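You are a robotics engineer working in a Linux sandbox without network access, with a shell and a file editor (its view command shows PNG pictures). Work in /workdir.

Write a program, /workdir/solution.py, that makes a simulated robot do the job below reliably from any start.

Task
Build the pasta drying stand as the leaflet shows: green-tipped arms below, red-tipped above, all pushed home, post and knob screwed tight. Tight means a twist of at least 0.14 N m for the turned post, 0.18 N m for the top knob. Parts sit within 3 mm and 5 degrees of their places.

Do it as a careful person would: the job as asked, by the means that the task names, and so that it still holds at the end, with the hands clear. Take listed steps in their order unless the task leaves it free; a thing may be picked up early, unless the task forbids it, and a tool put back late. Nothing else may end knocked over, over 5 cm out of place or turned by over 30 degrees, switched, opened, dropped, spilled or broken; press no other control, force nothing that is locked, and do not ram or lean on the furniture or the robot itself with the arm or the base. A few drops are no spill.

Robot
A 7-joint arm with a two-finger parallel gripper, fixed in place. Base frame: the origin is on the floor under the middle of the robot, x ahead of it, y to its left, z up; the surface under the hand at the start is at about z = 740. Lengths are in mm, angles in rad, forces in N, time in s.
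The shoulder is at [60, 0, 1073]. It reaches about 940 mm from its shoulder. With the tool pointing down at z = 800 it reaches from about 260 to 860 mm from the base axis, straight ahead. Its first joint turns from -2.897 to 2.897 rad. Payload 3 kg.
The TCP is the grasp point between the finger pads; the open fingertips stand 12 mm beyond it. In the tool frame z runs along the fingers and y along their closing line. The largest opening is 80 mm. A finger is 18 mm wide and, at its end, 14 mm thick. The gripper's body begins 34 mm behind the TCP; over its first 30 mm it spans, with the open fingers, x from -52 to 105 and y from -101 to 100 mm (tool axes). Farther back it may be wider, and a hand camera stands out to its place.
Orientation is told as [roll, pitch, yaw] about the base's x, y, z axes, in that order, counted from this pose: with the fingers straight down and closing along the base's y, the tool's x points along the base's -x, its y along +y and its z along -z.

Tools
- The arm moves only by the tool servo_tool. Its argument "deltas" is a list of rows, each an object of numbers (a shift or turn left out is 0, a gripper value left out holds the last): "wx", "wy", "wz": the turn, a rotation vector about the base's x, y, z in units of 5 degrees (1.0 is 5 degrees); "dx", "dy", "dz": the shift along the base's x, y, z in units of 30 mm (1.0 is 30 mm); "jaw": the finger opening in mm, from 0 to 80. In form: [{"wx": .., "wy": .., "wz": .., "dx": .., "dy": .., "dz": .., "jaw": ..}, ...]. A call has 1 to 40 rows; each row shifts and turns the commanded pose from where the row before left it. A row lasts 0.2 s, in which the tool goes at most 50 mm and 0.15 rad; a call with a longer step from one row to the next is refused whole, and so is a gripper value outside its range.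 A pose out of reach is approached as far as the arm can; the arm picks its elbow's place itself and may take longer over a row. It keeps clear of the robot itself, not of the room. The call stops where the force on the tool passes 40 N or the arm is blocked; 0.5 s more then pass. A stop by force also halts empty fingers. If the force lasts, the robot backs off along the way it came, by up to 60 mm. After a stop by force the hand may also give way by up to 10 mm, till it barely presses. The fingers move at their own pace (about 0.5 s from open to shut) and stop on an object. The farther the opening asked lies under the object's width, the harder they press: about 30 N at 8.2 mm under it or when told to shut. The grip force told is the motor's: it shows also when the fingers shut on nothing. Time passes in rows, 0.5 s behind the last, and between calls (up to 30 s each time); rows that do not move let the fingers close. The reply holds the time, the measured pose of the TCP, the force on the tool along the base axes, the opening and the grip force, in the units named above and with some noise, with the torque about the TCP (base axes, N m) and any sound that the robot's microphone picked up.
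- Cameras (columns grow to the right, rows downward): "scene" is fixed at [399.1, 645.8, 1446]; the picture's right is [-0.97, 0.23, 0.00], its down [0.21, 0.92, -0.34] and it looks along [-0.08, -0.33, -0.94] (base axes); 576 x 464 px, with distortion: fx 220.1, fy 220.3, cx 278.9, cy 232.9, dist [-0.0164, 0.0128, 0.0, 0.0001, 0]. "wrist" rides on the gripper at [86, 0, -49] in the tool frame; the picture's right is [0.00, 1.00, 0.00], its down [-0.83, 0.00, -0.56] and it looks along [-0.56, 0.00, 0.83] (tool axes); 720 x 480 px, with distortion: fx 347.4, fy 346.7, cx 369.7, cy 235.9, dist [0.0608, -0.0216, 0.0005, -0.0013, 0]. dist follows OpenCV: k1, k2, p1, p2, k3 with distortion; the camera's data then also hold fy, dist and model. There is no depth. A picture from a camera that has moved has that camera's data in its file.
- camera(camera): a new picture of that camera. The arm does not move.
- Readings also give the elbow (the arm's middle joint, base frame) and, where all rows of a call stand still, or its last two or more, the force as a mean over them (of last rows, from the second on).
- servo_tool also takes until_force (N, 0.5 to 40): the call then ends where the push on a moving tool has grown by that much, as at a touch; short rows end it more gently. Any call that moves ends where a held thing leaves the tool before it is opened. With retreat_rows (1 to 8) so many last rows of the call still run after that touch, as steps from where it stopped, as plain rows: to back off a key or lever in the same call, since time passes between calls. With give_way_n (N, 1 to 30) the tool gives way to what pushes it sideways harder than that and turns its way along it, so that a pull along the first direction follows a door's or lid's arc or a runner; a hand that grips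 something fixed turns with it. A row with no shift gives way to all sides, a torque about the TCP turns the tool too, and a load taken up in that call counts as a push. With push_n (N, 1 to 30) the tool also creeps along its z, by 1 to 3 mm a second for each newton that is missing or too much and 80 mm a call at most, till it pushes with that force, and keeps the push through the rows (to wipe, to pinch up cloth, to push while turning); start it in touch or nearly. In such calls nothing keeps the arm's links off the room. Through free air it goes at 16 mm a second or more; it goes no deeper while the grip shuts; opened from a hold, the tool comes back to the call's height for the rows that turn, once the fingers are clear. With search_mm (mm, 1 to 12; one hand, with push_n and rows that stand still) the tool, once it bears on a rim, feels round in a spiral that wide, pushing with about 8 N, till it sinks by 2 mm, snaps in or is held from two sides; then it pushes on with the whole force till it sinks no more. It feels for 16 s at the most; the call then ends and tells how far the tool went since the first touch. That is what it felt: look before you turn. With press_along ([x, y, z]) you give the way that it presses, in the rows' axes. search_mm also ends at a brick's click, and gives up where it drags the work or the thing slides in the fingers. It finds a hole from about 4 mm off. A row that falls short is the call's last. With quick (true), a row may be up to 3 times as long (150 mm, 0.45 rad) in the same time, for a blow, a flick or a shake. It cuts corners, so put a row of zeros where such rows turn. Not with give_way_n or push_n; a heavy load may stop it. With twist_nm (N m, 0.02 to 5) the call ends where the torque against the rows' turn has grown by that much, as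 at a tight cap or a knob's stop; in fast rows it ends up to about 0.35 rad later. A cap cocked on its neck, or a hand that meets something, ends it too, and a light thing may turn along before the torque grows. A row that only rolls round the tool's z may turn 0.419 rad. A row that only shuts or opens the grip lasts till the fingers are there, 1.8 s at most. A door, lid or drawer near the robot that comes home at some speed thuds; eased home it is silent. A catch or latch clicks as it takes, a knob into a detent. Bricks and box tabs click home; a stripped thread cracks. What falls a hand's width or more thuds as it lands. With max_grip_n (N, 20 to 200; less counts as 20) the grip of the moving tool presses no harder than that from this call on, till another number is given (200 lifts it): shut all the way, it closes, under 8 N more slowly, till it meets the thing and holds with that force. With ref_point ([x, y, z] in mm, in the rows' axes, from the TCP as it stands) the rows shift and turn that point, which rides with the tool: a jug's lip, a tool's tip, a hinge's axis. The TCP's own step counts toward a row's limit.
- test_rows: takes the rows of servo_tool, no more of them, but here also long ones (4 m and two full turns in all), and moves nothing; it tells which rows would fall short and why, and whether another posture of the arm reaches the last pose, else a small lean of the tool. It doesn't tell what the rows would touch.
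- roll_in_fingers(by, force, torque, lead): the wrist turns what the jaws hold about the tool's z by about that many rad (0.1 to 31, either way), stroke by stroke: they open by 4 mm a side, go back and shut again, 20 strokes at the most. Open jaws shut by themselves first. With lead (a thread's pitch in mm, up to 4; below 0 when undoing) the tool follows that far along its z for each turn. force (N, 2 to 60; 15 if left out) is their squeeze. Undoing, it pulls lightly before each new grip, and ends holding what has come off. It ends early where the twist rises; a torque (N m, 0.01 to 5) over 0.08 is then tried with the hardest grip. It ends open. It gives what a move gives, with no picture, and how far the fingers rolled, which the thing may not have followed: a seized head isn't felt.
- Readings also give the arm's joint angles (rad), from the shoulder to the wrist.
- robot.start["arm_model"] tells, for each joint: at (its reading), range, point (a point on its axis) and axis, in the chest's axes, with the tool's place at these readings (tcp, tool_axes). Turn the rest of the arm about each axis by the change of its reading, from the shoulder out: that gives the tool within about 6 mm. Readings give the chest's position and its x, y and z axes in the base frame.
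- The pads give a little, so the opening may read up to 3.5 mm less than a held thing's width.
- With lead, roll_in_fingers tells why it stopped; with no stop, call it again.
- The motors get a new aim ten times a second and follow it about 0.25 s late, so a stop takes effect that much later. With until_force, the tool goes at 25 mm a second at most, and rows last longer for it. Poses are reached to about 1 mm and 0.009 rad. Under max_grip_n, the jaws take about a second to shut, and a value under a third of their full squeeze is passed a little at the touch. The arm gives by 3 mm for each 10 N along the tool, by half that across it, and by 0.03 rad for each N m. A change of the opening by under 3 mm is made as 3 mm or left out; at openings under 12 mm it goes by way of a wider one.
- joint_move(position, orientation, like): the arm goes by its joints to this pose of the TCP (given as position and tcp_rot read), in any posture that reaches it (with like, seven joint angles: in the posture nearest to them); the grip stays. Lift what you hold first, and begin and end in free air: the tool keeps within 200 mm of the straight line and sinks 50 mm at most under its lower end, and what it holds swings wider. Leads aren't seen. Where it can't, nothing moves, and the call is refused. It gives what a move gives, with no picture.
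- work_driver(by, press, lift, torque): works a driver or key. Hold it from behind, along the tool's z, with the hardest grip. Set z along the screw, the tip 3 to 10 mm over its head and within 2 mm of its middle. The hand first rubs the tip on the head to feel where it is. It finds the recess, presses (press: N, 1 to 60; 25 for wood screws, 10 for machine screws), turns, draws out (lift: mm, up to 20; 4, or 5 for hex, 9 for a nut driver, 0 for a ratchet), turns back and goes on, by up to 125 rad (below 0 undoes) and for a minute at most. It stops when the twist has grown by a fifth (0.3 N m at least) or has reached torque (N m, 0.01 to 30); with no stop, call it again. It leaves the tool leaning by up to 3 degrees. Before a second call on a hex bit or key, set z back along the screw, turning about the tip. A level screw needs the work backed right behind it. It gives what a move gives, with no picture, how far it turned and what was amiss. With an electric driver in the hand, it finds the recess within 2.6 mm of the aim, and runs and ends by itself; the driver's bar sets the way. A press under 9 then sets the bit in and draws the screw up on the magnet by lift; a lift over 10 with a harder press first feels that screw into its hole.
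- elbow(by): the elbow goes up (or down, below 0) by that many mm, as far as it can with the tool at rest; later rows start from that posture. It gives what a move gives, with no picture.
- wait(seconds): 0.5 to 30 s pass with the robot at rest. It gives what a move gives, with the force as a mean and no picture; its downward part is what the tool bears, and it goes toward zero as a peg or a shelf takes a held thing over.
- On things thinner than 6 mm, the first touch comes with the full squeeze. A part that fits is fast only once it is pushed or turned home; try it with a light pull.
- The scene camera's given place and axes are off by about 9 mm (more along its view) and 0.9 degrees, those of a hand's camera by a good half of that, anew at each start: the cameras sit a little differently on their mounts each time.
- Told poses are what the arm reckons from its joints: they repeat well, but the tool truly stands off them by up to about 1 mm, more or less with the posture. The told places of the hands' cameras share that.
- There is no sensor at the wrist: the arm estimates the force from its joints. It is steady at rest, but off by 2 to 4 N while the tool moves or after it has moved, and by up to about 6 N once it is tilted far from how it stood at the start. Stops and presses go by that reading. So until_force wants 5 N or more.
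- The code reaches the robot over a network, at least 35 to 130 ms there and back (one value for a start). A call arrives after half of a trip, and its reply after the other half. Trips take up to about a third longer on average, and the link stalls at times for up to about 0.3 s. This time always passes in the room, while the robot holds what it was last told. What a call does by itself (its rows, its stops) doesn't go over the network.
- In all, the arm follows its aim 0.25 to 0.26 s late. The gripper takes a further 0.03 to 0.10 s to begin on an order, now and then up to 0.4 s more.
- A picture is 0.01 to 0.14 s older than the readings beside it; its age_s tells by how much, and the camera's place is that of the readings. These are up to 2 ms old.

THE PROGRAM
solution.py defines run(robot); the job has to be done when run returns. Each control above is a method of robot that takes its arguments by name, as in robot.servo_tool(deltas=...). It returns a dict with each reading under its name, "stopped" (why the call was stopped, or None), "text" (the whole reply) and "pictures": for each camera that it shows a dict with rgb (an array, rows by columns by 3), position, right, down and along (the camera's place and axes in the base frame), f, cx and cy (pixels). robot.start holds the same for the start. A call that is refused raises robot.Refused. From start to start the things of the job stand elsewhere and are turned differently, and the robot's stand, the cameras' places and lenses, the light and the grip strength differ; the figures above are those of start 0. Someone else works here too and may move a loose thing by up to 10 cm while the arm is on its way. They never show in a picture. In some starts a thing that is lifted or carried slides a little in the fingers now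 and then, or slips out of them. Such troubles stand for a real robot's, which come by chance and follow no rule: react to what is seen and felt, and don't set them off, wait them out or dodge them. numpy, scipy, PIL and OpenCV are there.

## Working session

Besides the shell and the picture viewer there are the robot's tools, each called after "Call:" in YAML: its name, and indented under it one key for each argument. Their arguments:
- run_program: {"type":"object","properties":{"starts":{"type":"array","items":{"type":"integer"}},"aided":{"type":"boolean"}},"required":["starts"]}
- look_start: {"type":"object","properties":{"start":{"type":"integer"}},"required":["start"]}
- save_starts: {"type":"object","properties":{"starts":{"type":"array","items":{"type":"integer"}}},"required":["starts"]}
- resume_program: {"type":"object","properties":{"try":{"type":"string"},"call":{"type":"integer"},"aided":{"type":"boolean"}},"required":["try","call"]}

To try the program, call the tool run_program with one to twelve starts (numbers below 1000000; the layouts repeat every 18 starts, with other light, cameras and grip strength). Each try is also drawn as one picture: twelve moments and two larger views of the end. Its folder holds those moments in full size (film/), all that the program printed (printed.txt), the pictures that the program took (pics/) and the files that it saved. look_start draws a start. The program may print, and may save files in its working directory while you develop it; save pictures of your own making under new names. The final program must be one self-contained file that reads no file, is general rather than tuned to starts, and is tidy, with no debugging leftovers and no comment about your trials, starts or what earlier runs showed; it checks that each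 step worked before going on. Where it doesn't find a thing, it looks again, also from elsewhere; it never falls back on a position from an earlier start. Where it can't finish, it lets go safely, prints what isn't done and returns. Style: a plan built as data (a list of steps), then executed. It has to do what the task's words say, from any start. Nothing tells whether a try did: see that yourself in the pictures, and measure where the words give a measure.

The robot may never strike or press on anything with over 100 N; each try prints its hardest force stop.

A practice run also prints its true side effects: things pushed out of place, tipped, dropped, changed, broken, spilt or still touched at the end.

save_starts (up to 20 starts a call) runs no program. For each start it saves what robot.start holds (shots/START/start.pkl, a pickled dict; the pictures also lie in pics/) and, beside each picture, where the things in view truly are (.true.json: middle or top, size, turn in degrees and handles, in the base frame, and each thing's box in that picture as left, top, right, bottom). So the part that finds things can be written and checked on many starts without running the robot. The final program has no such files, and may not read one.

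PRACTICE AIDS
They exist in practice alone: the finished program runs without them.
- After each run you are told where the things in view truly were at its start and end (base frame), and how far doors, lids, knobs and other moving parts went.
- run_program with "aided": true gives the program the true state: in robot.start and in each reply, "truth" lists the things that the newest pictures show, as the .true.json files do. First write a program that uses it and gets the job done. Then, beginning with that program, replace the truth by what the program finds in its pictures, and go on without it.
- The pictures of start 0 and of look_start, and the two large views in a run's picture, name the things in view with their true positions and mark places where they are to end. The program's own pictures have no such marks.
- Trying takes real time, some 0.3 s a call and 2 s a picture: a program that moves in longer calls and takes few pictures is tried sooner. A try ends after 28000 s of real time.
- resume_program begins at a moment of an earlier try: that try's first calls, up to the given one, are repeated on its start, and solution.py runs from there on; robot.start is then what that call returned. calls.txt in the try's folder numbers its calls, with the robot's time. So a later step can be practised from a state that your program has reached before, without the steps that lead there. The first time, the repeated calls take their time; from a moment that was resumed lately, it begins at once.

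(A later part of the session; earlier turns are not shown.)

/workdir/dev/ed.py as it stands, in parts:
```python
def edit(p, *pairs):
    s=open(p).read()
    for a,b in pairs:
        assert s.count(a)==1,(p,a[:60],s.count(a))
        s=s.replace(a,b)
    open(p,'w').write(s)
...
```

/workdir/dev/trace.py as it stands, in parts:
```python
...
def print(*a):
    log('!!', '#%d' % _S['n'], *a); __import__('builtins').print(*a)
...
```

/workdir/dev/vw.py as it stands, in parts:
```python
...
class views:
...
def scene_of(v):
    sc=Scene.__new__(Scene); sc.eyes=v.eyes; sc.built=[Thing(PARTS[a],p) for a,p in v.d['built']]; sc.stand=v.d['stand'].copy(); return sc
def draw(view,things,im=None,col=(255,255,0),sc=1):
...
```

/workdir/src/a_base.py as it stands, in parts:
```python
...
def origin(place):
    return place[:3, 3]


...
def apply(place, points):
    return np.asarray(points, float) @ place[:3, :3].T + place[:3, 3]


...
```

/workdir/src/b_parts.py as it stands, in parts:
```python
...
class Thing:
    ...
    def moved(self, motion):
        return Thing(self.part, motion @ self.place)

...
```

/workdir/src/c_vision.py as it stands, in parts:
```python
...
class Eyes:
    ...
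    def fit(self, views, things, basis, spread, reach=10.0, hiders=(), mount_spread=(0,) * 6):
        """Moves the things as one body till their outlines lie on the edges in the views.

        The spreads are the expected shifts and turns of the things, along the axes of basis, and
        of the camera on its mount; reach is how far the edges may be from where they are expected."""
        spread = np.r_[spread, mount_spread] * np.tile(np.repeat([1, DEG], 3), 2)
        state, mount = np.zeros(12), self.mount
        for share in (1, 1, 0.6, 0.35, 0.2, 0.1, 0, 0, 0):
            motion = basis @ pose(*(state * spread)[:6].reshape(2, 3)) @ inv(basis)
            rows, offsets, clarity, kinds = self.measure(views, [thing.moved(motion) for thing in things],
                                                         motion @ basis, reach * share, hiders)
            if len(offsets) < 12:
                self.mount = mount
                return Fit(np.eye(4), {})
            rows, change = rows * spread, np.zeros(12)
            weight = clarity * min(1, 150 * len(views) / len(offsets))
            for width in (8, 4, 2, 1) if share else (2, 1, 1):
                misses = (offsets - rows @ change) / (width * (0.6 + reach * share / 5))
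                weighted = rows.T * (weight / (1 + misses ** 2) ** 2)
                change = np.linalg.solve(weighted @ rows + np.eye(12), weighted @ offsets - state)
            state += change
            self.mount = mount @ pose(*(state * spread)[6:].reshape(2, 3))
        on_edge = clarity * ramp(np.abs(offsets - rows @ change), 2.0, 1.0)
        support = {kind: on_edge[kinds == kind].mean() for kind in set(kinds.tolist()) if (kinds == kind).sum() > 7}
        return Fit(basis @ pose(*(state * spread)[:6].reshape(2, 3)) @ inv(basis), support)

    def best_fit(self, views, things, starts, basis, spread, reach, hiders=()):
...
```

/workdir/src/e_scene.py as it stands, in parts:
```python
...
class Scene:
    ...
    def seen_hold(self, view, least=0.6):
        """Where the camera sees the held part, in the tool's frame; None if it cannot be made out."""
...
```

```bash
cd /workdir && head -c 29000 src/f_job.py
```

```text
# ------------------------------------------------------------------------------------- the job

GRIP_AT = {POST: 100, HUB: 38, KNOB: 20, GREEN: 86, RED: 82}        # along the part, from its origin
OTHER_GRIPS = {POST: (115, 85, 70, 58), HUB: (), KNOB: (), GREEN: (78, 98, 110, 125, 140), RED: (77, 92, 102, 112)}
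OPENING = {POST: 55, HUB: 80, KNOB: 55, GREEN: 26, RED: 26}
# How far over its seat a part first rests, and how far over that it stands where it misses the hole.
RESTS = {POST: (5, 9), HUB: (0, 68), KNOB: (8, 4)}
PITCH = 1.25
HOLE_DEPTH = HUB_FLAT - HOLE_BOTTOM
TAPS = np.vstack([ring(0, 1), ring(1.5, 6), ring(2.9, 12), ring(4.3, 16)])
TWIST = 18 * DEG
TIGHT = {POST: 0.14, KNOB: 0.18}        # N m
MOST_TWIST = 0.6                        # N m
STROKE = 36 * DEG


def hand_turns(thing):
    """How the hand may be turned to take a thing from above, each with a cost."""
    line, pitches = axis(thing.place), (0, 6, -6, 15, -15)
    if thing.lying:
        squares = [frame((0, 0, 0), line, np.cross(line, np.cross(line, Z)))]
        rolls = (0,) if thing.part is HUB else (0, -7, 7, -14, 14, -25, 25, -40, 40)
    else:
        turns = np.arange(0, 360, 45 if thing.part is HUB else 15) * DEG
        squares, rolls = [frame((0, 0, 0), thing.place[:3, :3] @ heading(turn), -Z) for turn in turns], (0,)
        pitches += (30, -30, 45)
    return [(abs(roll) / 3 + abs(pitch), square @ pose(turn=X * roll * DEG) @ pose(turn=Y * pitch * DEG))
            for square, roll, pitch in itertools.product(squares, rolls, pitches)]


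def grips(thing, obstacles):
    """For each turn of the hand, the best grip for which there is room: its cost, pose and opening."""
    part = thing.part
    near = [other for other in obstacles if other.distance(thing.middle) < 250]
    spots = grid((GRIP_AT[part], *OTHER_GRIPS[part]), (0, 3, 6))        # along the part, and short of it
    for turn_cost, turn in hand_turns(thing):
        tools = np.array([pose(apply(thing.place, Z * along)) @ turn @ pose(-Z * short) for along, short in spots])
        found = []
        for opening in (OPENING[part], part.width + 8):
            room = np.min([room_for(tools @ pose(-Z * back), finger_balls(opening), near) for back in (0, 12, 24)]
                          + [room_for(tools, HAND_BALLS, near + [thing])], axis=0)
            costs = (turn_cost + np.abs(spots[:, 0] - GRIP_AT[part]) / 4 + spots[:, 1] + 2 * (opening < OPENING[part])
                     + 20 * np.maximum(1 - room / 4, 0) ** 2)
            found += [(cost, tool, opening) for cost, tool, fits in zip(costs, tools, room > 0.5) if fits]
        if found:
            yield min(found, key=lambda grip: grip[0])


class Job:
    """The steps of the job.  Each can be begun again after a setback."""

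    def __init__(self, robot):
        self.hand = Hand(robot)
        self.eyes = Eyes(robot, self.hand)
        self.scene = Scene(self.hand, self.eyes)
        self.source = None      # where the held part was taken from

    @contextmanager
    def leaving_by(self, way, opening):
        """However the work inside ends, the hand backs off by this shift, open unless it carries a part."""
        try:
            yield
        finally:
            if not self.hand.held:
                self.hand.release(opening)
            self.hand.follow([pose(way) @ self.hand.aim], step=20)

    def close_on(self, width):
        self.hand.set_jaw(0)
        if not -4 < self.hand.gap - width < 2:
            raise Setback(f"the fingers closed to {self.hand.gap:.0f} mm on a thing {width:.0f} mm wide")

    def reach_in(self, goal, opening):
        """Brings the open fingers round a thing, feeling their way."""
        hand = self.hand
        hand.go(goal @ pose(-Z * 55), jaw=opening, step=20)
        if hand.feel(axis(goal) * 55, force=12):
            raise Setback("the fingers met something")
        hand.settle(goal)

    def hover(self, things):
        """Takes the hand over the first of the things that it can grip.  Gives that one, the grip and the opening."""
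        for thing in things:
            ways = list(grips(thing, self.scene.obstacles(thing)))
            options = [(cost, [grip @ pose(-Z * 85), pose(Z * 15) @ grip, grip]) for cost, grip, _ in ways]
            with suppress(NoRoom):
                return thing, *ways[self.scene.visit(options, thing)][1:]
        raise NoRoom(f"the hand cannot get at a {things[0].part.name}")

    def fetch(self, part):
        """Picks up a part of this kind: the uppermost, or the nearest to the stand."""
        hand, scene = self.hand, self.scene
        if hand.held:
            return
        things = [thing for thing in scene.loose if thing.part is part]
        if not things:
            raise Setback(f"no {part.name} is to be seen")
        things.sort(key=lambda thing: norm(thing.middle - origin(scene.stand)) - 50 * thing.middle[2])
        for _ in range(3):
            thing, grip, opening = self.hover(things)
            goal = scene.locate(thing) @ grip
            shift, turn = difference(grip, goal)
            if norm(shift) < 3 and norm(turn) < 5 * DEG:
                break
        with self.leaving_by(Z * 15, opening):
            self.reach_in(goal, opening)
            self.close_on(part.width)
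            self.take(thing)
        hand.go(pose(Z * 15) @ goal @ pose(-Z * 50))

    def take(self, thing):
        """Notes the thing as held, centred by the fingers.  A long one may lie farther along than it did."""
        hand = self.hand
        held = inv(hand.place) @ thing.place
        across = -Z if thing.lying else axis(held, 0)
        hand.held = Thing(thing.part, frame(origin(held) * (1, 0, 1), across, axis(held) * (1, 0, 1)))
        if thing.part.length > 100:
            seen = self.scene.seen_hold(self.eyes.look(), GOOD_FIT)
            if seen is None or abs(origin(seen - held)[0]) > 4:
                hand.held = None
                raise Setback(f"the {thing.part.name} is not where it was")
        self.source = hand.place @ hand.held.place
        self.scene.loose.remove(thing)

    def put_back(self):
        """Lays the held part down where it came from."""
        hand, part = self.hand, self.hand.held.part
        goal = self.source @ inv(hand.held.place)
        self.scene.visit([(0, [pose(Z * 15) @ goal @ pose(-Z * 50), pose(Z * 15) @ goal])])
        hand.go(pose(Z * 15) @ goal)
        with self.leaving_by(-axis(goal) * 60, OPENING[part]):
            hand.feel(-Z * 15)
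            self.scene.loose.append(Thing(part, self.source))
            hand.held = None

    def set_on(self, part):
        """Sets the post on the foot's stud, or the hub or the knob on the post's pin."""
        hand, scene = self.hand, self.scene
        self.fetch(part)
        rest, rim = RESTS[part]
        if part is HUB:     # turned so that the hand can get at each of its holes
            first = bearing(hand.kinematics.outward(origin(scene.stand))) + 30 * DEG
            turns = first + np.arange(8) * np.pi / 4
        else:
            turns = np.arange(0, 360, 10) * DEG
        places = [pose(Z * (origin(SEAT[part])[2] + rest), Z * turn) for turn in turns]
        tools = [pose(origin(scene.stand)) @ place @ inv(hand.held.place) for place in places]
        options = [(0, [pose(Z * (rim + 35)) @ tool, tool @ pose(-Z * 70), tool]) for tool in tools]
        place = places[scene.visit(options, POST, HUB)]
        view = self.eyes.look()
        scene.check_hold(view)
        if axis(hand.place)[2] < -0.7:
            scene.stand = pose(scene.foot_shift(view) / 2) @ scene.stand
        goal = pose(origin(scene.stand)) @ place
        with self.leaving_by(Z * (rim + 25), OPENING[part]):
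            self.lower(goal, rim)
            hand.release(OPENING[part])
            hand.shift(-axis(hand.place) * 70, step=20)
        if part is HUB:
            scene.stand = pose(origin(scene.stand)) @ pose(turn=Z * bearing(axis(place, 0)))
        scene.built.append(Thing(part, pose(Z * rest) @ SEAT[part]))

    def lower(self, goal, rim):
        """Lowers the held part to its place, tapping round till its hole lets it sink."""
        hand = self.hand
        end = origin(hand.held.place)

        def height():
            return apply(hand.place, end)[2] - origin(goal)[2]

        hand.settle(pose(Z * (rim + 3)) @ goal @ inv(hand.held.place), end)
        over = hand.aim
        for x, y in TAPS:
            way = [pose(Z * (origin(over) - origin(hand.aim))[2]) @ hand.aim, pose((x, y, 0)) @ over, pose((x, y, -6.5)) @ over]
            if not hand.follow(way, step=3):
                break
            if height() < rim - 2.2:
                hand.shift(-Z * max(height() - 2, 0), step=4) if rim < 20 else hand.feel(-Z * (height() - 2))
                if hand.feel(-Z * 10, force=6, step=1.5) and -2.5 < height() < max(rim - 15, 2.5):
                    return
                break
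        hand.follow([pose(Z * (origin(over) - origin(hand.aim))[2]) @ hand.aim], step=6)
        raise Setback(f"the {hand.held.part.name} did not find its place")

    def mount(self, part):
        if not self.scene.fitted(part):
            self.set_on(part)
        if self.scene.confirm_top() > RESTS[part][0] + 3:
            raise Setback(f"the {part.name} does not sit down")

    def screw_down(self, part, height, width):
        """Spins the post or the knob down its thread, gripping from above at this height over the table."""
        hand, scene = self.hand, self.scene
        if not scene.fitted(part):
            self.mount(part)
        thing = scene.fitted(part)[0]
        rest = origin(thing.place)[2] - origin(SEAT[part])[2]
        point = apply(scene.stand, Z * (height + rest))
        goal = frame(point, -hand.kinematics.outward(point), -Z)
        scene.visit([(0, [goal @ pose(-Z * 85), goal])], part, HUB)
        scene.foot_shift(self.eyes.look(), limit=3)
        with self.leaving_by(Z * 70, width + 22):
            self.reach_in(goal, width + 22)
            self.close_on(width)
            hand.release(width + 8)
            needed, total = rest / PITCH * 2 * np.pi, 0
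            while total < needed + 25:
                rolled, stopped = hand.roll(by=10, force=25, torque=0.12, lead=PITCH)
                total += max(rolled, 1)
                if stopped and total > needed - 6:
                    break
            else:
                raise Setback(f"the {part.name} does not come to the end of its thread")
        thing.place = SEAT[part]
        if scene.confirm_top() > 2.5:
            raise Setback(f"the {part.name} is not down on its seat")

    def wring(self, part, point):
        """One hard stroke on the post or the knob.  Gives the most twist that the wrist bore in it."""
        hand = self.hand
        self.close_on(part.width)
        hand.shift(-Z * 3)
        readings = [hand.torque[2]]
        while len(readings) <= 6 and readings[-1] - readings[0] < MOST_TWIST:
            hand.go(about(point, -Z * STROKE / 6) @ hand.aim, swing=0.06)
            readings.append(hand.torque[2])
        hand.release(OPENING[part])
        return max(readings[1:]) - hand.torque[2]

    def tighten(self, part):
        """Gives the post a last turn by its wood, or the knob by its waist, pressing the foot on the table."""
        hand, scene = self.hand, self.scene
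        point = apply(scene.stand @ SEAT[part], Z * GRIP_AT[part])
        ways = [frame(point, Z, heading(a)) if part is POST else frame(point, heading(a), -Z) for a in np.arange(0, 360, 10) * DEG]
        stroke = about(point, -Z * STROKE)
        start = ways[scene.visit([(0, [way @ pose(-Z * 85), stroke @ way, way]) for way in ways], part, HUB)]
        scene.foot_shift(self.eyes.look(), limit=10)
        with self.leaving_by(-axis(start) * 80, OPENING[part]):
            self.reach_in(start, OPENING[part])
            tight_strokes = 0
            for _ in range(8):
                tight_strokes += self.wring(part, point) > TIGHT[part]
                if tight_strokes == 2:
                    break
                hand.go(start)
            else:
                raise Setback(f"the {part.name} does not get tight")
        scene.inspect()

    def make_room(self):
        """Moves the stand by its knob, if the hand could not get at the racks or round the stand otherwise."""
        hand, scene = self.hand, self.scene
        here = origin(scene.stand)
        shifts = grid(np.arange(-250, 251, 10), np.arange(-250, 251, 10), [0])
        spots = here + shifts
        reach = norm(hand.kinematics.outward(spots), axis=1)
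        lack = [450 - reach, reach - 600, 170 - scene.leaflet[0].distance(spots),
                [100 - cv2.pointPolygonTest(scene.table, tuple(spot[:2]), True) for spot in spots]]
        lack += [(290 if arm.part is RED else 190) - norm((spots - arm.middle)[:, :2], axis=1) for arm in scene.loose]
        for thing in scene.obstacles(*SEAT):
            room = [thing.distance(here + shifts * share + Z * 20) for share in np.linspace(0, 1, 6)]
            lack.append(3 * (min(room[0][0], 95) - np.min(room, axis=0)))
        shift = shifts[np.argmin(norm(shifts, axis=1) + 5 * np.maximum(lack, 0).sum(axis=0))]
        if norm(shift) < 15:
            return
        point = apply(scene.stand @ SEAT[KNOB], Z * GRIP_AT[KNOB])
        ways = [frame(point, heading(a), -Z) for a in np.arange(0, 360, 15) * DEG]
        start = ways[scene.visit([(0, [way @ pose(-Z * 85), pose(shift) @ way, way]) for way in ways], KNOB, HUB)]
        scene.foot_shift(self.eyes.look())
        with self.leaving_by(Z * 70, OPENING[KNOB]):
            self.reach_in(start, OPENING[KNOB])
            self.close_on(KNOB.width)
            hand.shift(Z * 8, step=3)
            hand.shift(shift, step=6)
            hand.shift(-Z * 8, step=3)
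        scene.stand = pose(shift) @ scene.stand
        scene.inspect()

    def free_holes(self, part):
        taken = [axis(arm.place) for arm in self.scene.fitted(part)]
        return [hole for hole in HOLES[part] if all(axis(hole) @ line < 0.9 for line in taken)]

    def next_hole(self, part):
        """The free hole that points farthest from the arms still to be fetched."""
        scene = self.scene
        others = [arm.middle for arm in scene.loose if arm.part is part] or [origin(scene.stand)]
        return max(self.free_holes(part), key=lambda hole: norm(apply(scene.stand @ hole, Z * 150) - np.mean(others, axis=0)))

    def arm_tool(self, hole, gap, roll):
        """The tool's pose where the held arm's end is so far from the hole's bottom."""
        return self.scene.stand @ hole @ pose(Z * gap, Z * roll) @ inv(self.hand.held.place)

    def feed(self, hole, distance, pace=2.3):
        """Feeds the held arm along its hole, twisting it to and fro so that a light push is enough."""
        hand = self.hand
        line, point = axis(self.scene.stand @ hole), origin(hand.aim @ hand.held.place)
        count = 1 + int(np.ceil(abs(distance) / pace))
        twists = [TWIST * (-1) ** k for k in range(count - 1)] + [0]
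        travel = np.r_[np.arange(0.5, count - 1), count - 1] * distance / (count - 1)
        aims = [pose(-line * way) @ about(point, line * twist) @ hand.aim for way, twist in zip(travel, twists)]
        if not hand.follow(aims, swing=0.1):
            raise Setback(f"the arm was stopped in its hole: {hand.reply['stopped']}")

    def arm_gap(self, hole):
        """How far the held arm's end is from the bottom of its hole, which it must have entered."""
        hand, scene, view = self.hand, self.scene, self.eyes.look()
        scene.check_hold(view)
        stand = pose(scene.foot_shift(view, limit=15)) @ scene.stand
        *aside, gap = origin(inv(stand @ hole) @ hand.place @ hand.held.place)
        if gap > HOLE_DEPTH - 5 or norm(aside) > 5:
            raise Setback("the arm missed its hole")
        return gap

    def insert(self, part):
        """Fetches an arm and works it into a free hole."""
        hand, scene = self.hand, self.scene
        self.fetch(part)
        hole = self.next_hole(part)
        rolls = np.array([0, -8, 8]) * DEG
        options = [(abs(roll) * 20, [pose(Z * 25) @ self.arm_tool(hole, HOLE_DEPTH + 15, roll)]
                    + [self.arm_tool(hole, gap, roll + twist) for gap in (HOLE_DEPTH, 0) for twist in (-TWIST, TWIST)]) for roll in rolls]
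        roll = rolls[scene.visit(options)]
        hand.go(self.arm_tool(hole, HOLE_DEPTH + 10, roll))
        view = self.eyes.look()
        scene.check_hold(view)
        scene.stand = pose(scene.foot_shift(view)) @ scene.stand
        line = axis(scene.stand @ hole)
        hand.settle(self.arm_tool(hole, HOLE_DEPTH + 3, roll), origin(hand.held.place))
        outside = pose(line * 12) @ hand.aim
        try:
            hand.shift(-line * 7, step=2.5)
            self.feed(hole, 7)
            gap = self.arm_gap(hole)
        except Setback:
            self.feed(hole, -12)
            hand.go(outside)
            raise
        scene.built.append(Thing(part, hole))
        self.finish_feed(hole, gap + 2, 2.3)

    def finish_feed(self, hole, distance, pace):
        hand = self.hand
        with self.leaving_by(-axis(hand.place) * 60, OPENING[hand.held.part]):
            try:
                self.feed(hole, distance, pace)
            finally:
                hand.held = None

    def gauge(self, arm):
        """Looks down on an arm in the stand.  Gives its place and how far it is short of home."""
        hand, scene = self.hand, self.scene
        line = axis(scene.stand @ arm.place)
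        point = apply(scene.stand, Z * 330)
        turns = np.array([0, -10, 10, -25, 25]) * DEG
        backs = [heading(bearing(line) + turn) for turn in turns]
        scene.visit([(abs(turn) * 20, [frame(point + back * 110, back, -Z)]) for turn, back in zip(turns, backs)])
        hand.set_jaw(80)
        view = self.eyes.look()
        scene.fit_stand([view], 10)
        thing = arm.moved(scene.stand)
        others = [other.moved(scene.stand) for other in scene.built if other is not arm]
        fit = self.eyes.fit([view], [thing], thing.place, (0, 0, 10, 2, 2, 0), 20, others)
        if fit.quality < GOOD_FIT:
            scene.built.remove(arm)
            raise Setback(f"a {arm.part.name} is missing from its hole")
        thing = thing.moved(fit.motion)
        return thing, origin(inv(scene.stand @ arm.place) @ thing.place)[2]

    def drive_home(self, arm):
        """Measures an arm in the stand, and pushes it on till it is home."""
        hand, scene = self.hand, self.scene
        for _ in range(3):
            thing, gap = self.gauge(arm)
            if gap < 1.6:
                return
            grip = frame(apply(thing.place, Z * GRIP_AT[arm.part]), axis(thing.place), -Z)
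            scene.visit([(0, [grip @ pose(-Z * 70), grip])], arm.part)
            with self.leaving_by(Z * 20, OPENING[arm.part]):
                self.reach_in(grip, OPENING[arm.part])
                self.close_on(arm.part.width)
                hand.held = thing.moved(inv(hand.place))
                self.finish_feed(arm.place, gap + 3, 1.0)
        raise Setback(f"a {arm.part.name} stays {gap:.0f} mm short of home")

    def add_arms(self, part, count):
        """Brings the number of these arms in the stand up to count."""
        while len(self.scene.fitted(part)) < count:
            self.insert(part)
        self.drive_home(self.scene.fitted(part)[-1])

    def check_arms(self):
        for part in HOLES:
            if self.free_holes(part):
                self.add_arms(part, len(HOLES[part]))
        for arm in self.scene.built[len(SEAT):]:
            self.drive_home(arm)

    def survey(self):
        if not self.hand.held:
            self.hand.set_jaw(80)
        self.scene.survey()

    def find_parts(self):
        self.survey()
        for part in STOCK:
            if self.scene.missing(part):
                raise Setback(f"a {part.name} is not to be seen")

    def withdraw(self):
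        """Puts back what is still held, and lifts the hand clear."""
        hand = self.hand
        if hand.held:
            self.put_back()
        hand.follow([hand.raised(hand.joints, TABLE_Z + 400)[0]])


# ------------------------------------------------------------------------------------ the plan

@dataclass
class Step:
    name: str
    action: object
    arguments: tuple = ()


PLAN = [
    Step("find the parts", Job.find_parts),
    Step("stand the post on the foot's stud", Job.mount, (POST,)),
    Step("screw the post down by its pin", Job.screw_down, (POST, FOOT_TOP + POST_LENGTH - 26, 10)),
    Step("tighten the post", Job.tighten, (POST,)),
    Step("slide the hub onto the pin", Job.mount, (HUB,)),
    Step("set the knob on the pin", Job.mount, (KNOB,)),
    Step("screw the knob down", Job.screw_down, (KNOB, HUB_BASE + HUB_HEIGHT + GRIP_AT[KNOB], KNOB.width)),
    Step("tighten the knob", Job.tighten, (KNOB,)),
    Step("make room round the stand", Job.make_room),
    *[Step(f"push {part.name} {count} home", Job.add_arms, (part, count)) for part in (GREEN, RED) for count in (1, 2, 3, 4)],
    Step("check that the post and the knob are still tight", Job.tighten, (KNOB,)),
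    Step("check that all the arms are still home", Job.check_arms),
]
ATTEMPTS = 7


def carry_out(job, step, troubles):
    """Tries a step, with a new look over the table after each setback.  Tells whether it worked."""
    for attempt in range(ATTEMPTS):
        try:
            if attempt > 1 and job.hand.held:
                job.put_back()
            if attempt and step.action is not Job.find_parts:
                job.survey()
            step.action(job, *step.arguments)
            return True
        except troubles as trouble:
            print(f"Setback in '{step.name}': {trouble}")
    return False


def run(robot):
    job, troubles = Job(robot), (Setback, robot.Refused)
    undone = list(itertools.dropwhile(lambda step: carry_out(job, step, troubles), PLAN))
    try:
        job.withdraw()
    except troubles as trouble:
        print(f"The hand could not withdraw: {trouble}")
    print("Not done: " + "; ".join(step.name for step in undone) if undone else "The stand is built.")
```

```bash
cd /workdir && tail -c +29001 src/f_job.py
```

```text
(no output)
```

```bash
cd /workdir && cat dev/t_hold.py dev/vw.py dev/hooks.py dev/trace.py dev/lg.sh dev/ed.py dev/build.sh
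```

```text
exec(open('/workdir/dev/vw.py').read())
import types
for run in sys.argv[1:]:
    V=views(run); out=[]
    for n in V.tagged('hold|seen_hold|foot'):
        v=V[n]
        if not v.held: continue
        sc=scene_of(v); sc.hand=types.SimpleNamespace(held=v.held)
        q=[0]; fit=v.eyes.fit
        def spy(*a,**k):
            f=fit(*a,**k); q[0]=max(q[0],f.quality); return f
        v.eyes.fit=spy
        seen=sc.seen_hold(v)
        if seen is None: out.append('%d none q%.2f'%(n,q[0])); continue
        d=origin(seen)-origin(v.held.place)
        out.append('%d%s %s q%.2f off%.1f'%(n,'c' if origin(v.tool)[2]<800 else '',v.held.part.name[:3],q[0],v.held.offset(seen))+(' %s p%.0f'%(np.round(d).astype(int),difference(v.held.place,seen)[1][1]/DEG) if v.held.offset(seen)>2.5 else ''))
    print(run,' | '.join(out))
exec(open('/workdir/dev/env.py').read())
PARTS={p.name:p for p in (FOOT,POST,HUB,KNOB,GREEN,RED,LEAFLET,RACK)}
class views:
    def __init__(s,run): s.D={d['n']:d for d in pickle.load(open(glob.glob(f'/workdir/runs/{run}/views.pkl')[0],'rb'))}; s.log=open(glob.glob(f'/workdir/runs/{run}/log.txt')[0]).read()
    def __iter__(s): return iter(s.D)
    def tagged(s,tag): return sorted({int(n) for n in re.findall(r'(?:%s) #(\d+)'%tag,s.log)}&set(s.D))
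    def __getitem__(s,n):
        d=s.D[n]
        eyes=Eyes.__new__(Eyes); eyes.balance=d.get('balance',np.ones(3,np.float32)); eyes.mount=d['mount']; pic=dict(d['pic'],rgb=cv2.imdecode(d['pic']['rgb'],1))
        held=d['held'] and Thing(PARTS[d['held'][0]],d['held'][1])
        v=View(pic,eyes,d['tool'],[Thing(fingers(d['gap']),d['tool'])]+([held.moved(d['tool'])] if held else []))
        v.d=d; v.held=held; v.standing=[Thing(PARTS[n],d['stand']@p) for n,p in d['built']]; return v
def scene_of(v):
    sc=Scene.__new__(Scene); sc.eyes=v.eyes; sc.built=[Thing(PARTS[a],p) for a,p in v.d['built']]; sc.stand=v.d['stand'].copy(); return sc
def draw(view,things,im=None,col=(255,255,0),sc=1):
    im=cv2.resize(view.rgb.astype(np.uint8),None,fx=sc,fy=sc,interpolation=cv2.INTER_CUBIC) if im is None else im
    bodies=[(t,p) for t in things+[h for h in view.hand_things if h.part not in [t.part for t in things]] for p in t.part.pieces]
    for t in things:
        for p in t.part.pieces:
            P,n=view.outline(t,p,bodies)
            if len(P):
                for u in view.project(P): cv2.circle(im,tuple(int(round((x+.5)*sc-.5)) for x in u),0,col)
    return im


# ---- dev hooks
import pickle as _pk, time as _tm
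np.set_printoptions(precision=2, suppress=True, linewidth=200)
_LOG = open('log.txt', 'w')
def log(*a): __import__('builtins').print(*a, file=_LOG, flush=True)
def truth_things(truth):
    out = []
    for t in truth:
        n = t['name']; c = np.array(t['centre'], float); y = t['yaw'] * DEG
        if 'foot' in n: out.append(Thing(FOOT, pose([c[0], c[1], TABLE_Z])))
        elif 'hub' in n: out.append(Thing(HUB, pose(c - Z * 28, Z * y)))
        elif 'knob' in n: out.append(Thing(KNOB, pose(c - Z * 17)))
        elif 'post' in n: out.append(Thing(POST, frame(c - heading(y) * 106.5, Z, heading(y)) if t['tilt'] > 45 else pose(c - Z * 106.5)))
        elif 'tipped' in n:
            p = GREEN if 'green' in n else RED; u = heading(y + np.pi / 2); out.append(Thing(p, frame(c - u * p.length / 2, Z, u)))
        elif 'leaflet' in n:
            u = heading(y + np.pi / 2); out.append(Thing(LEAFLET, frame(np.array([c[0], c[1], TABLE_Z]) - u * 96, u, Z * np.cos(LEAFLET_LEAN) + u * np.sin(LEAFLET_LEAN))))
    return out


# ---- dev tracing
import traceback as _tb
_S = dict(truth={}, job=None, n=0, depth=0, views=[])
def _f(v, d=1): return np.round(np.asarray(v, float), d).tolist()
def _t(): return _S['job'].hand.reply['t'] if _S['job'] else 0
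class _Robot:
    def __init__(s, r): s._r = r; s.start = r.start; s.Refused = r.Refused
    def __getattr__(s, name):
        fn = getattr(s._r, name)
        def call(**kw):
            _S['n'] += 1
            try: r = fn(**kw)
            except s.Refused as e: log('   REFUSED #%d' % _S['n'], name, e, _f(_S['job'].hand.joints, 2), _f(kw.get('like', 0), 2), _f(kw.get('position', 0), 0)); raise
            if name == 'camera':
                _S['truth'] = r.get('truth', []); _S['pic'] = r['pictures'][kw['camera']]
            else:
                odd = [l for l in r['text'].split('\n') if any(w in l for w in ('sound', 'heard', 'thud', 'click', 'crack'))]
                if name == 'roll_in_fingers' or r['stopped'] or odd:
                    log('     #%d' % _S['n'], name, {k: v for k, v in kw.items() if k not in ('deltas', 'like', 'orientation', 'position')}, 'p', r['position'], 'F', r['wrist_force'], 'T', r['ft_torque'], 'gap', r['finger_gap'],
                        re.findall(r'rolled: \S+', r['text']), (r['stopped'] or '')[:40], odd)
            return r
        return call
def _near(thing):
    key = {FOOT: 'foot', POST: 'post', HUB: 'hub', KNOB: 'knob', GREEN: 'green', RED: 'red', LEAFLET: 'leaflet'}[thing.part]
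    c = [t for t in _S['truth'] if key in t['name']]
    if not c: return None
    return min(c, key=lambda t: norm(np.array(t['centre']) - thing.middle))
def _err(thing):
    t = _near(thing)
    if t is None: return 'unseen'
    e = thing.middle - t['centre']
    if thing.part is FOOT: e[2] += 7
    s = 'err %s' % _f(e)
    if thing.part is HUB: s += ' yaw %.1f' % wrap(bearing(axis(thing.place, 0)) / DEG - t['yaw'], 90)
    elif abs(axis(thing.place)[2]) < .7: s += ' yaw %.1f' % wrap(bearing(axis(thing.place)) / DEG - t['yaw'] - (90 if thing.part in HOLES else 0), 180 if thing.part in HOLES else 360)
    return s + ' tilt %.1f/%s' % (np.degrees(np.arccos(np.clip(axis(thing.place)[2], -1, 1))), t['tilt'])
def _wrap(cls, name, after):
    fn = getattr(cls, name)
    def w(self, *a, **k):
        try: r = fn(self, *a, **k)
        except Setback:
            if 'fit' in _S and name != 'survey': log('   x', name, '#%d' % _S['n'], _q())
            raise
        try: after(self, r, *a)
        except Exception: log(_tb.format_exc())
        return r
    setattr(cls, name, w)
def _after_look(self, v):
    _S['views'].append(dict(pic=_S['pic'], tool=v.tool, gap=self.hand.gap, n=_S['n'], truth=_S['truth'], mount=self.mount, balance=self.balance,
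        held=self.hand.held and (self.hand.held.part.name, self.hand.held.place), stand=_S['job'].scene.stand, built=[(t.part.name, t.place) for t in _S['job'].scene.built]))
    if _S['truth']: _S.setdefault('all', {}).update({(t['name'], tuple(t['centre'])): t for t in _S['truth']})
def _after_fit(self, fit, *a): _S['fit'] = fit
def _q(): return {k[:2]: round(float(v), 2) for k, v in _S['fit'].support.items()}
def _after_survey(self, r):
    keep = _S['truth']; _S['truth'] = list(_S.pop('all', {}).values())
    log('   survey:', '; '.join(t.part.name[:4] + ' ' + _err(t).split(' tilt')[0][4:] for t in self.standing[:1] + self.loose), 'leaflet', _f(origin(self.leaflet[0].place), 0), _f(bearing(axis(self.leaflet[0].place, 0)) / DEG, 0), 'true', (_near(self.leaflet[0]) or {}).get('centre'))
    _S['truth'] = keep
_wrap(Eyes, 'look', _after_look); _wrap(Eyes, 'fit', _after_fit); _wrap(Eyes, 'best_fit', _after_fit); _wrap(Scene, 'survey', _after_survey)
_wrap(Scene, 'sweep', lambda s, v: log('   sweep', [(round(bearing(s.hand.kinematics.outward(origin(w.tool))) / DEG), round(float(w.maps['table'].mean()), 2)) for w in v]))
_wrap(Scene, 'calibrate', lambda s, v, *a: log('   calib', _q(), _f(origin(s.eyes.mount)), _f(difference(np.eye(4), s.eyes.mount)[1] / DEG), 'bal', _f(s.eyes.balance, 2)))
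_wrap(Scene, 'fit_stand', lambda s, f, v, *a: log('   stand', len(v), _q(), _f(origin(s.stand)[:2]), _err(s.standing[min(len(s.built) - 1, 2)])))
_wrap(Scene, 'locate', lambda s, m, t: log('   locate #%d' % _S['n'], t.part.name[:5], _q(), 'moved', _f(t.middle - apply(inv(m), t.middle)), _err(t)))
_wrap(Job, 'gauge', lambda s, r, a: log('   gauge #%d' % _S['n'], _q(), 'gap %.1f' % r[1], _err(r[0]), 'true gap', _true_gap(r[0]), 'z', (_near(r[0]) or {'centre': [0] * 3})['centre'][2], _twists()))
_wrap(Job, 'arm_gap', lambda s, r, a: log('   arm_gap %.1f' % r))
_wrap(Scene, 'confirm_top', lambda s, v, *a: log('   top', s.built[-1].part.name, _q(), 'over seat %.1f' % v, _err(s.standing[-1])))
_wrap(Scene, 'inspect', lambda s, v, *a: log('   inspect', [round(float(w.hole_evidence(s.standing[2])), 1) for w in v] if len(s.built) > 2 else '', _twists()))
_wrap(Scene, 'foot_shift', lambda s, d, v, *a: log('   foot #%d' % _S['n'], _q(), 'shift', _f(d[:2]), _err(s.standing[0].moved(pose(d))), 'F', _f(s.hand.force)))
_wrap(Scene, 'seen_hold', lambda s, d, v, *a: log('   hold #%d' % _S['n'], _q(), 'none') if d is None else log('   hold #%d' % _S['n'], _q(), 'end', _f(origin(s.hand.held.place)), 'seen', _f(origin(d)), 'pitch %.1f' % (difference(s.hand.held.place, d)[1][1] / DEG), _err(Thing(s.hand.held.part, v.tool @ d)), 'gap', s.hand.gap, s.hand.reply['finger_force']))
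_wrap(Scene, 'examine', lambda s, r, t: log('   examine #%d' % _S['n'], t.part.name[:5], _q(), _f(t.middle), _err(t)))
_wrap(Hand, 'release', lambda s, r, o: o - s.gap > 1.05 and log('   short open #%d' % _S['n'], o, s.gap))
_wrap(Job, 'wring', lambda s, r, *a: log('   twist #%d %.2f' % (_S['n'], r)))
_wrap(Job, 'hover', lambda s, r, *a: log('   hover #%d' % _S['n'], r[0].part.name[:5], _f(origin(inv(r[1]) @ r[0].place)), 'lean', _f(axis(r[1]), 2), 'open', r[2]))
def _twists():
    y = {t['name'][-4:]: t['yaw'] for t in _S['truth']}
    return 'foot %s post-foot %.0f knob-post %.0f hub %s' % (y.get('foot'), wrap(y.get('post', 0) - y.get('foot', 0), 360), wrap(y.get('knob', 0) - y.get('post', 0), 360), y.get(' hub'))
def _true_gap(thing):
    t, h = _near(thing), [t for t in _S['truth'] if 'hub' in t['name']]
    return round(norm((np.array(t['centre']) - h[0]['centre'])[:2]) - thing.part.length / 2 - 8, 1) if t and h else None
import glob as _glob
_PARTS = {p.name: p for p in (FOOT, POST, HUB, KNOB, GREEN, RED, LEAFLET, RACK)}
def _state(job):
    s = job.scene; L = lambda ts: [(t.part.name, t.place) for t in ts]
    return dict(mount=job.eyes.mount, seat=job.eyes.seat, balance=job.eyes.balance, aim=job.hand.aim, stand=s.stand, table=s.table, sweeps=s.sweeps, built=L(s.built), loose=L(s.loose), leaflet=L(s.leaflet), racks=[(k.name, t.place) for k, t in s.racks.items()])
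def _restore(job, d):
    s = job.scene; L = lambda ts: [Thing(_PARTS[n], p) for n, p in ts]
    job.eyes.mount, job.eyes.seat, job.eyes.balance, job.hand.aim, s.stand, s.table, s.sweeps = (d[k] for k in ('mount', 'seat', 'balance', 'aim', 'stand', 'table', 'sweeps'))
    job.eyes.calibrated = True; s.built, s.loose, s.leaflet, s.racks = L(d['built']), L(d['loose']), L(d['leaflet']), {_PARTS[n]: Thing(RACK, p) for n, p in d['racks']}
_carry = carry_out
def carry_out(job, step, troubles):
    _S['job'] = job; t0 = _tm.process_time(); log('==', step.name, '#%d' % _S['n'], 't', _t())
    _S.setdefault('states', {})[step.name] = (_S['n'], _state(job)); _pk.dump(_S['states'], open('states.pkl', 'wb'))
    if globals().get('RESUME') and not _S.get('resumed'):
        _restore(job, _pk.load(open(_glob.glob('/workdir/runs/%s/states.pkl' % RESUME[0])[0], 'rb'))[RESUME[1]][1]); _S['resumed'] = True
    if globals().get('STOP_AT') == step.name: return False
    return _carry(job, step, troubles)
def print(*a):
    log('!!', '#%d' % _S['n'], *a); __import__('builtins').print(*a)
_run = run
def run(robot):
    if globals().get('RESUME'):
        model = _pk.load(open(_glob.glob('/workdir/runs/%s/model.pkl' % RESUME[0])[0], 'rb'))
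        robot.start = dict(robot.wait(seconds=0.5), arm_model=model, pictures=robot.camera(camera='wrist')['pictures'])
        _S['n'] = _pk.load(open(_glob.glob('/workdir/runs/%s/states.pkl' % RESUME[0])[0], 'rb'))[RESUME[1]][0] + 2
        del PLAN[:[s.name for s in PLAN].index(RESUME[1])]
    _pk.dump(robot.start['arm_model'], open('model.pkl', 'wb'))
    try: _run(_Robot(robot))
    except Exception: log(_tb.format_exc()); raise
    finally:
        log('end', _t(), 'cpu %.0f' % _tm.process_time())
        for v in _S['views']: v['pic'] = dict(v['pic'], rgb=cv2.imencode('.png', v['pic']['rgb'])[1])
        _pk.dump(_S['views'], open('views.pkl', 'wb'))
#!/bin/bash
# lg.sh run [from-regex] [lines]: compact log
awk -v pat="${2:-.}" '$0~pat{p=1} p' /workdir/runs/$1/log.txt | sed -E "s/'//g; s/servo_tool //; s/, /,/g; s/ \[\]//g; s/stopped in row/row/; s/: the (force on the tool|torque grew).*//; s/\{by[^}]*\}//; s/\.0([],) ])/\1/g; s/-tipped arm//; s/: /:/g; s/^ +/ /" | cut -c1-${W:-170} | head -${3:-60}
def edit(p, *pairs):
    s=open(p).read()
    for a,b in pairs:
        assert s.count(a)==1,(p,a[:60],s.count(a))
        s=s.replace(a,b)
    open(p,'w').write(s)
def cut(p,start,end,new):
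    s=open(p).read(); i=s.index(start); j=s.index(end,i) if end else len(s); open(p,'w').write(s[:i]+new+s[j:])
#!/bin/bash
# build.sh [extra dev files]: solution.py = src + extras
cd /workdir; cat src/*.py "$@" > solution.py; python3 -m py_compile solution.py
```

```bash
cd /workdir && timeout 500 python dev/t_hold.py 034_start11 2>&1 | tail -70
```

```text
034_start11 48c pos q0.64 off0.9 | 80c pos q0.80 off1.0 | 87 pos q0.92 off8.7 [0 0 9] p3 | 226 hub q0.85 off1.1 | 253 kno q0.69 off1.5 | 702c gre q0.91 off0.8 | 709 gre q0.86 off1.0 | 713 gre q0.88 off3.5 [ 1  0 -3] p-2 | 733c gre q0.95 off1.0 | 740 gre q0.89 off1.0 | 744 gre q0.87 off1.5 | 763c gre q0.94 off1.0 | 770 gre q0.86 off1.0 | 774 gre q0.83 off1.0 | 788c gre q0.94 off0.8 | 823c gre q0.85 off1.2 | 859c gre q0.97 off0.7 | 866 gre q0.90 off0.6 | 870 gre q0.89 off1.1 | 890c red q0.90 off1.2 | 897 red q0.80 off26.0 [  3   1 -26] p-12 | 902 red q0.76 off22.1 [  2   1 -22] p-12 | 922c red q0.94 off1.0 | 930 red q0.92 off9.9 [ 1  0 10] p6 | 934 red q0.91 off4.1 [ 0 -2  3] p0 | 956 red q0.81 off14.1 [ 2 -2 14] p9 | 963 red q0.93 off2.1 | 982c red q0.87 off1.0 | 990 red q0.82 off25.1 [  3   1 -25] p-12 | 999 red q0.82 off1.0 | 1014c red q0.90 off1.1 | 1022 red q0.83 off25.2 [  3   1 -25] p-12 | 1031 red q0.83 off1.0
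```

```bash
cd /workdir && tail -5 dev/vw.py; cat dev/env.py; cat > dev/x.py <<'E'
exec(open('/workdir/dev/vw.py').read())
import types
V=views('034_start11'); ims=[]
for n in (897,990,1022,930,87,713):
    v=V[n]; sc=scene_of(v); sc.hand=types.SimpleNamespace(held=v.held)
    seen=sc.seen_hold(v)
    im=draw(v,[v.held.moved(v.tool)]); im=draw(v,[Thing(v.held.part,v.tool@seen)],im,(255,0,255)); ims.append(im)
    f=v.eyes.fit([v],[v.held.moved(v.tool)],v.tool,(6,.7,3,0,0,.5),10); print(n,f.support, origin(v.held.place))
    for t in v.d['truth']:
        if v.held.part.name[:3] in t['name'] and norm(np.array(t['centre'])-origin(v.tool))<60: print('  ',apply(inv(v.tool),t['centre']), v.held.middle, t['tilt'])
from PIL import Image
Image.fromarray(np.vstack([np.hstack(ims[i:i+2]) for i in (0,2,4)])).save('dev/m.png')
E
timeout 300 python dev/x.py
```

```text
        for p in t.part.pieces:
            P,n=view.outline(t,p,bodies)
            if len(P):
                for u in view.project(P): cv2.circle(im,tuple(int(round((x+.5)*sc-.5)) for x in u),0,col)
    return im
import glob, os, pickle, sys
_src=''.join(open(f).read() for f in sorted(glob.glob('/workdir/src/*.py')))
exec(compile(_src,'src','exec'))
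exec(open('/workdir/dev/hooks.py').read().replace("open('log.txt', 'w')","sys.stdout"))
DATA={int(d.split('start')[1].split('/')[0]):d for d in sorted(glob.glob('/workdir/runs/02[12]_start*/data.pkl'))}
def load(s): return pickle.load(open(DATA[s],'rb'))
def montage(ims,cols,out='/workdir/dev/m.png',sc=1):
    ims=[cv2.resize(i,None,fx=sc,fy=sc,interpolation=cv2.INTER_AREA if sc<1 else cv2.INTER_CUBIC) if sc!=1 else i for i in ims]
    h=max(i.shape[0] for i in ims); w=max(i.shape[1] for i in ims)
    ims=[np.pad(i,((0,h-i.shape[0]),(0,w-i.shape[1]),(0,0))) for i in ims]
    while len(ims)%cols: ims.append(np.zeros_like(ims[0]))
    cv2.imwrite(out,np.vstack([np.hstack(ims[i:i+cols]) for i in range(0,len(ims),cols)])[...,::-1])
897 {'red': np.float64(0.8831822789859435), 'wood': np.float64(0.11844648593770606)} [-82.    -0.     0.15]
   [-17.65  -0.04  -0.36] [-17.     0.    -0.05] 90
990 {'red': np.float64(0.9010952049835432), 'wood': np.float64(0.4652127941449483)} [-81.78   0.     0.44]
   [-17.33  -0.08   0.46] [-16.78   0.     0.57] 90
1022 {'red': np.float64(0.8717276158016785), 'wood': np.float64(0.4763928694384439)} [-82.28   0.    -0.2 ]
   [-17.38  -0.4   -0.62] [-17.28   0.    -0.2 ] 90
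930 {'red': np.float64(0.7976683836534271), 'wood': np.float64(0.920675880379147)} [-81.75   0.     0.26]
   [-17.13  -0.25   3.38] [-16.75   0.     0.13] 85
87 {'steel': np.float64(0.8825682235213441), 'wood': np.float64(0.8304617445289154)} [-100.1   -0.     0.3]
   [ 4.51 -0.16  1.35] [ 6.4   0.   -0.23] 3
713 {'green': np.float64(0.9928926914851312), 'wood': np.float64(0.7479841307240803)} [-86.24   0.     0.57]
   [-0.71  0.31  0.73] [-1.24  0.    0.4 ] 91
```

View /workdir/dev/m.png

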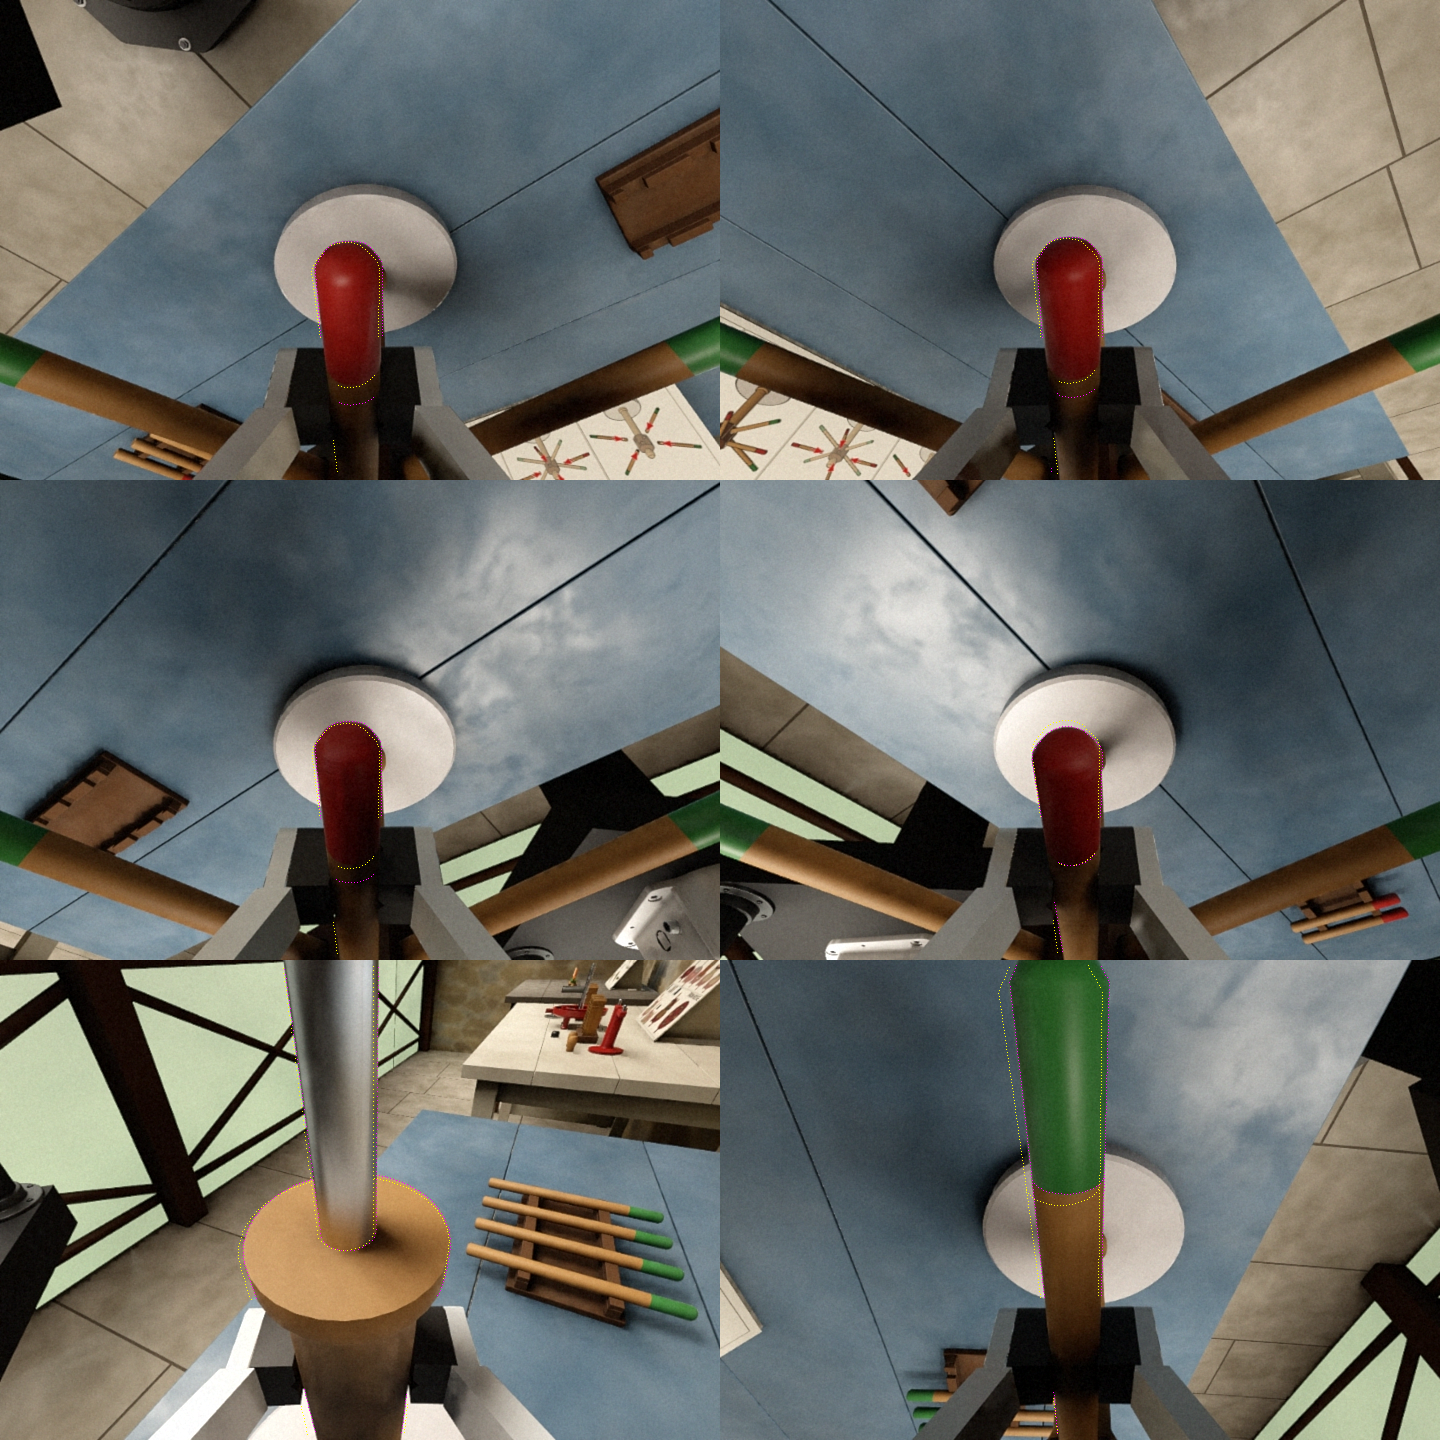

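```bash
cd /workdir && cat > dev/x.py <<'E'
exec(open('/workdir/dev/ed.py').read())
edit('src/c_vision.py',("""        support = {kind: on_edge[kinds == kind].mean() for kind in set(kinds.tolist()) if (kinds == kind).sum() > 7}
""","""        support = {kind: on_edge[kinds == kind].mean() for kind in set(kinds.tolist())
                   if (kinds == kind).sum() > max(7, len(kinds) / 7)}
"""))
E
python dev/x.py; ls runs | tail -30 | tr '\n' ' '; timeout 550 python dev/t_hold.py 034_start11 034_start5 034_start10 028_start0 2>&1 | tail
```

```text
021_start7 021_start8 022_start3 023_start3 024_start3 025_start3 026_start3 027_start2 027_start3 027_start7 027_start8 028_start0 028_start1 028_start10 028_start11 028_start4 028_start5 028_start8 028_start9 029_start4 030_start4 031_start4 032_start4 033_start9 034_start0 034_start10 034_start11 034_start4 034_start5 034_start8 034_start11 48c pos q0.64 off0.9 | 80c pos q0.80 off1.0 | 87 pos q0.92 off8.7 [0 0 9] p3 | 226 hub q0.85 off1.1 | 253 kno q0.69 off1.5 | 702c gre q0.91 off0.8 | 709 gre q0.86 off1.0 | 713 gre q0.88 off3.5 [ 1  0 -3] p-2 | 733c gre q0.95 off1.0 | 740 gre q0.89 off1.0 | 744 gre q0.87 off1.5 | 763c gre q0.94 off1.0 | 770 gre q0.86 off1.0 | 774 gre q0.83 off1.0 | 788c gre q0.94 off0.8 | 823c gre q0.85 off1.2 | 859c gre q0.97 off0.7 | 866 gre q0.90 off0.6 | 870 gre q0.89 off1.1 | 890c red q0.95 off1.2 | 897 red q0.91 off0.7 | 902 red q0.88 off1.8 | 922c red q0.99 off1.0 | 930 red q0.92 off9.9 [ 1  0 10] p6 | 934 red q0.91 off4.1 [ 0 -2  3] p0 | 956 red q0.81 off14.1 [ 2 -2 14] p9 | 963 red q0.93 off2.1 | 982c red q0.96 off1.0 | 990 red q0.91 off0.9 | 999 red q0.94 off1.0 | 1014c red q0.92 off1.1 | 1022 red q0.87 off0.8 | 1031 red q0.86 off1.0
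034_start5 30c pos q0.88 off0.6 | 37 pos q0.91 off0.6 | 127 hub q0.64 off0.2 | 161 none q0.55 | 255c gre q0.86 off0.2 | 262 gre q0.85 off0.9 | 269 gre q0.84 off1.1 | 286c gre q0.87 off0.7 | 293 gre q0.69 off0.2 | 299 gre q0.73 off1.0 | 317c gre q0.86 off0.2 | 324 gre q0.85 off0.7 | 328 gre q0.84 off1.0 | 346c gre q0.73 off0.5 | 354 gre q0.77 off0.8 | 358 gre q0.80 off0.6 | 380c red q0.88 off0.2 | 387 red q0.88 off0.9 | 391 red q0.91 off1.2 | 411c red q0.98 off0.7 | 418 red q0.89 off0.7 | 422 red q0.83 off0.8 | 440c red q0.93 off0.5 | 447 red q0.85 off19.2 [  1   0 -19] p-10 | 452 red q0.80 off13.6 [ -1   1 -14] p-7 | 471c red q0.95 off0.4 | 478 red q0.89 off0.7 | 482 red q0.91 off0.6
034_start10 31c pos q0.92 off1.1 | 38 pos q0.82 off1.1 | 124 none q0.59 | 151 none q0.43 | 250c gre q0.96 off0.7 | 257 gre q0.87 off0.9 | 261 gre q0.82 off0.9 | 275c gre q0.96 off0.6 | 325c gre q0.96 off0.7 | 360c gre q0.96 off1.0 | 390c gre q0.96 off0.8 | 427c gre q0.95 off0.8 | 457c gre q0.95 off0.8
028_start0 28c pos q0.75 off0.7 | 35 pos q0.94 off24.5 [-23   0   0] p3 | 87 pos q0.93 off0.9 | 220 hub q0.79 off3.7 [-2  0  3] p0
```

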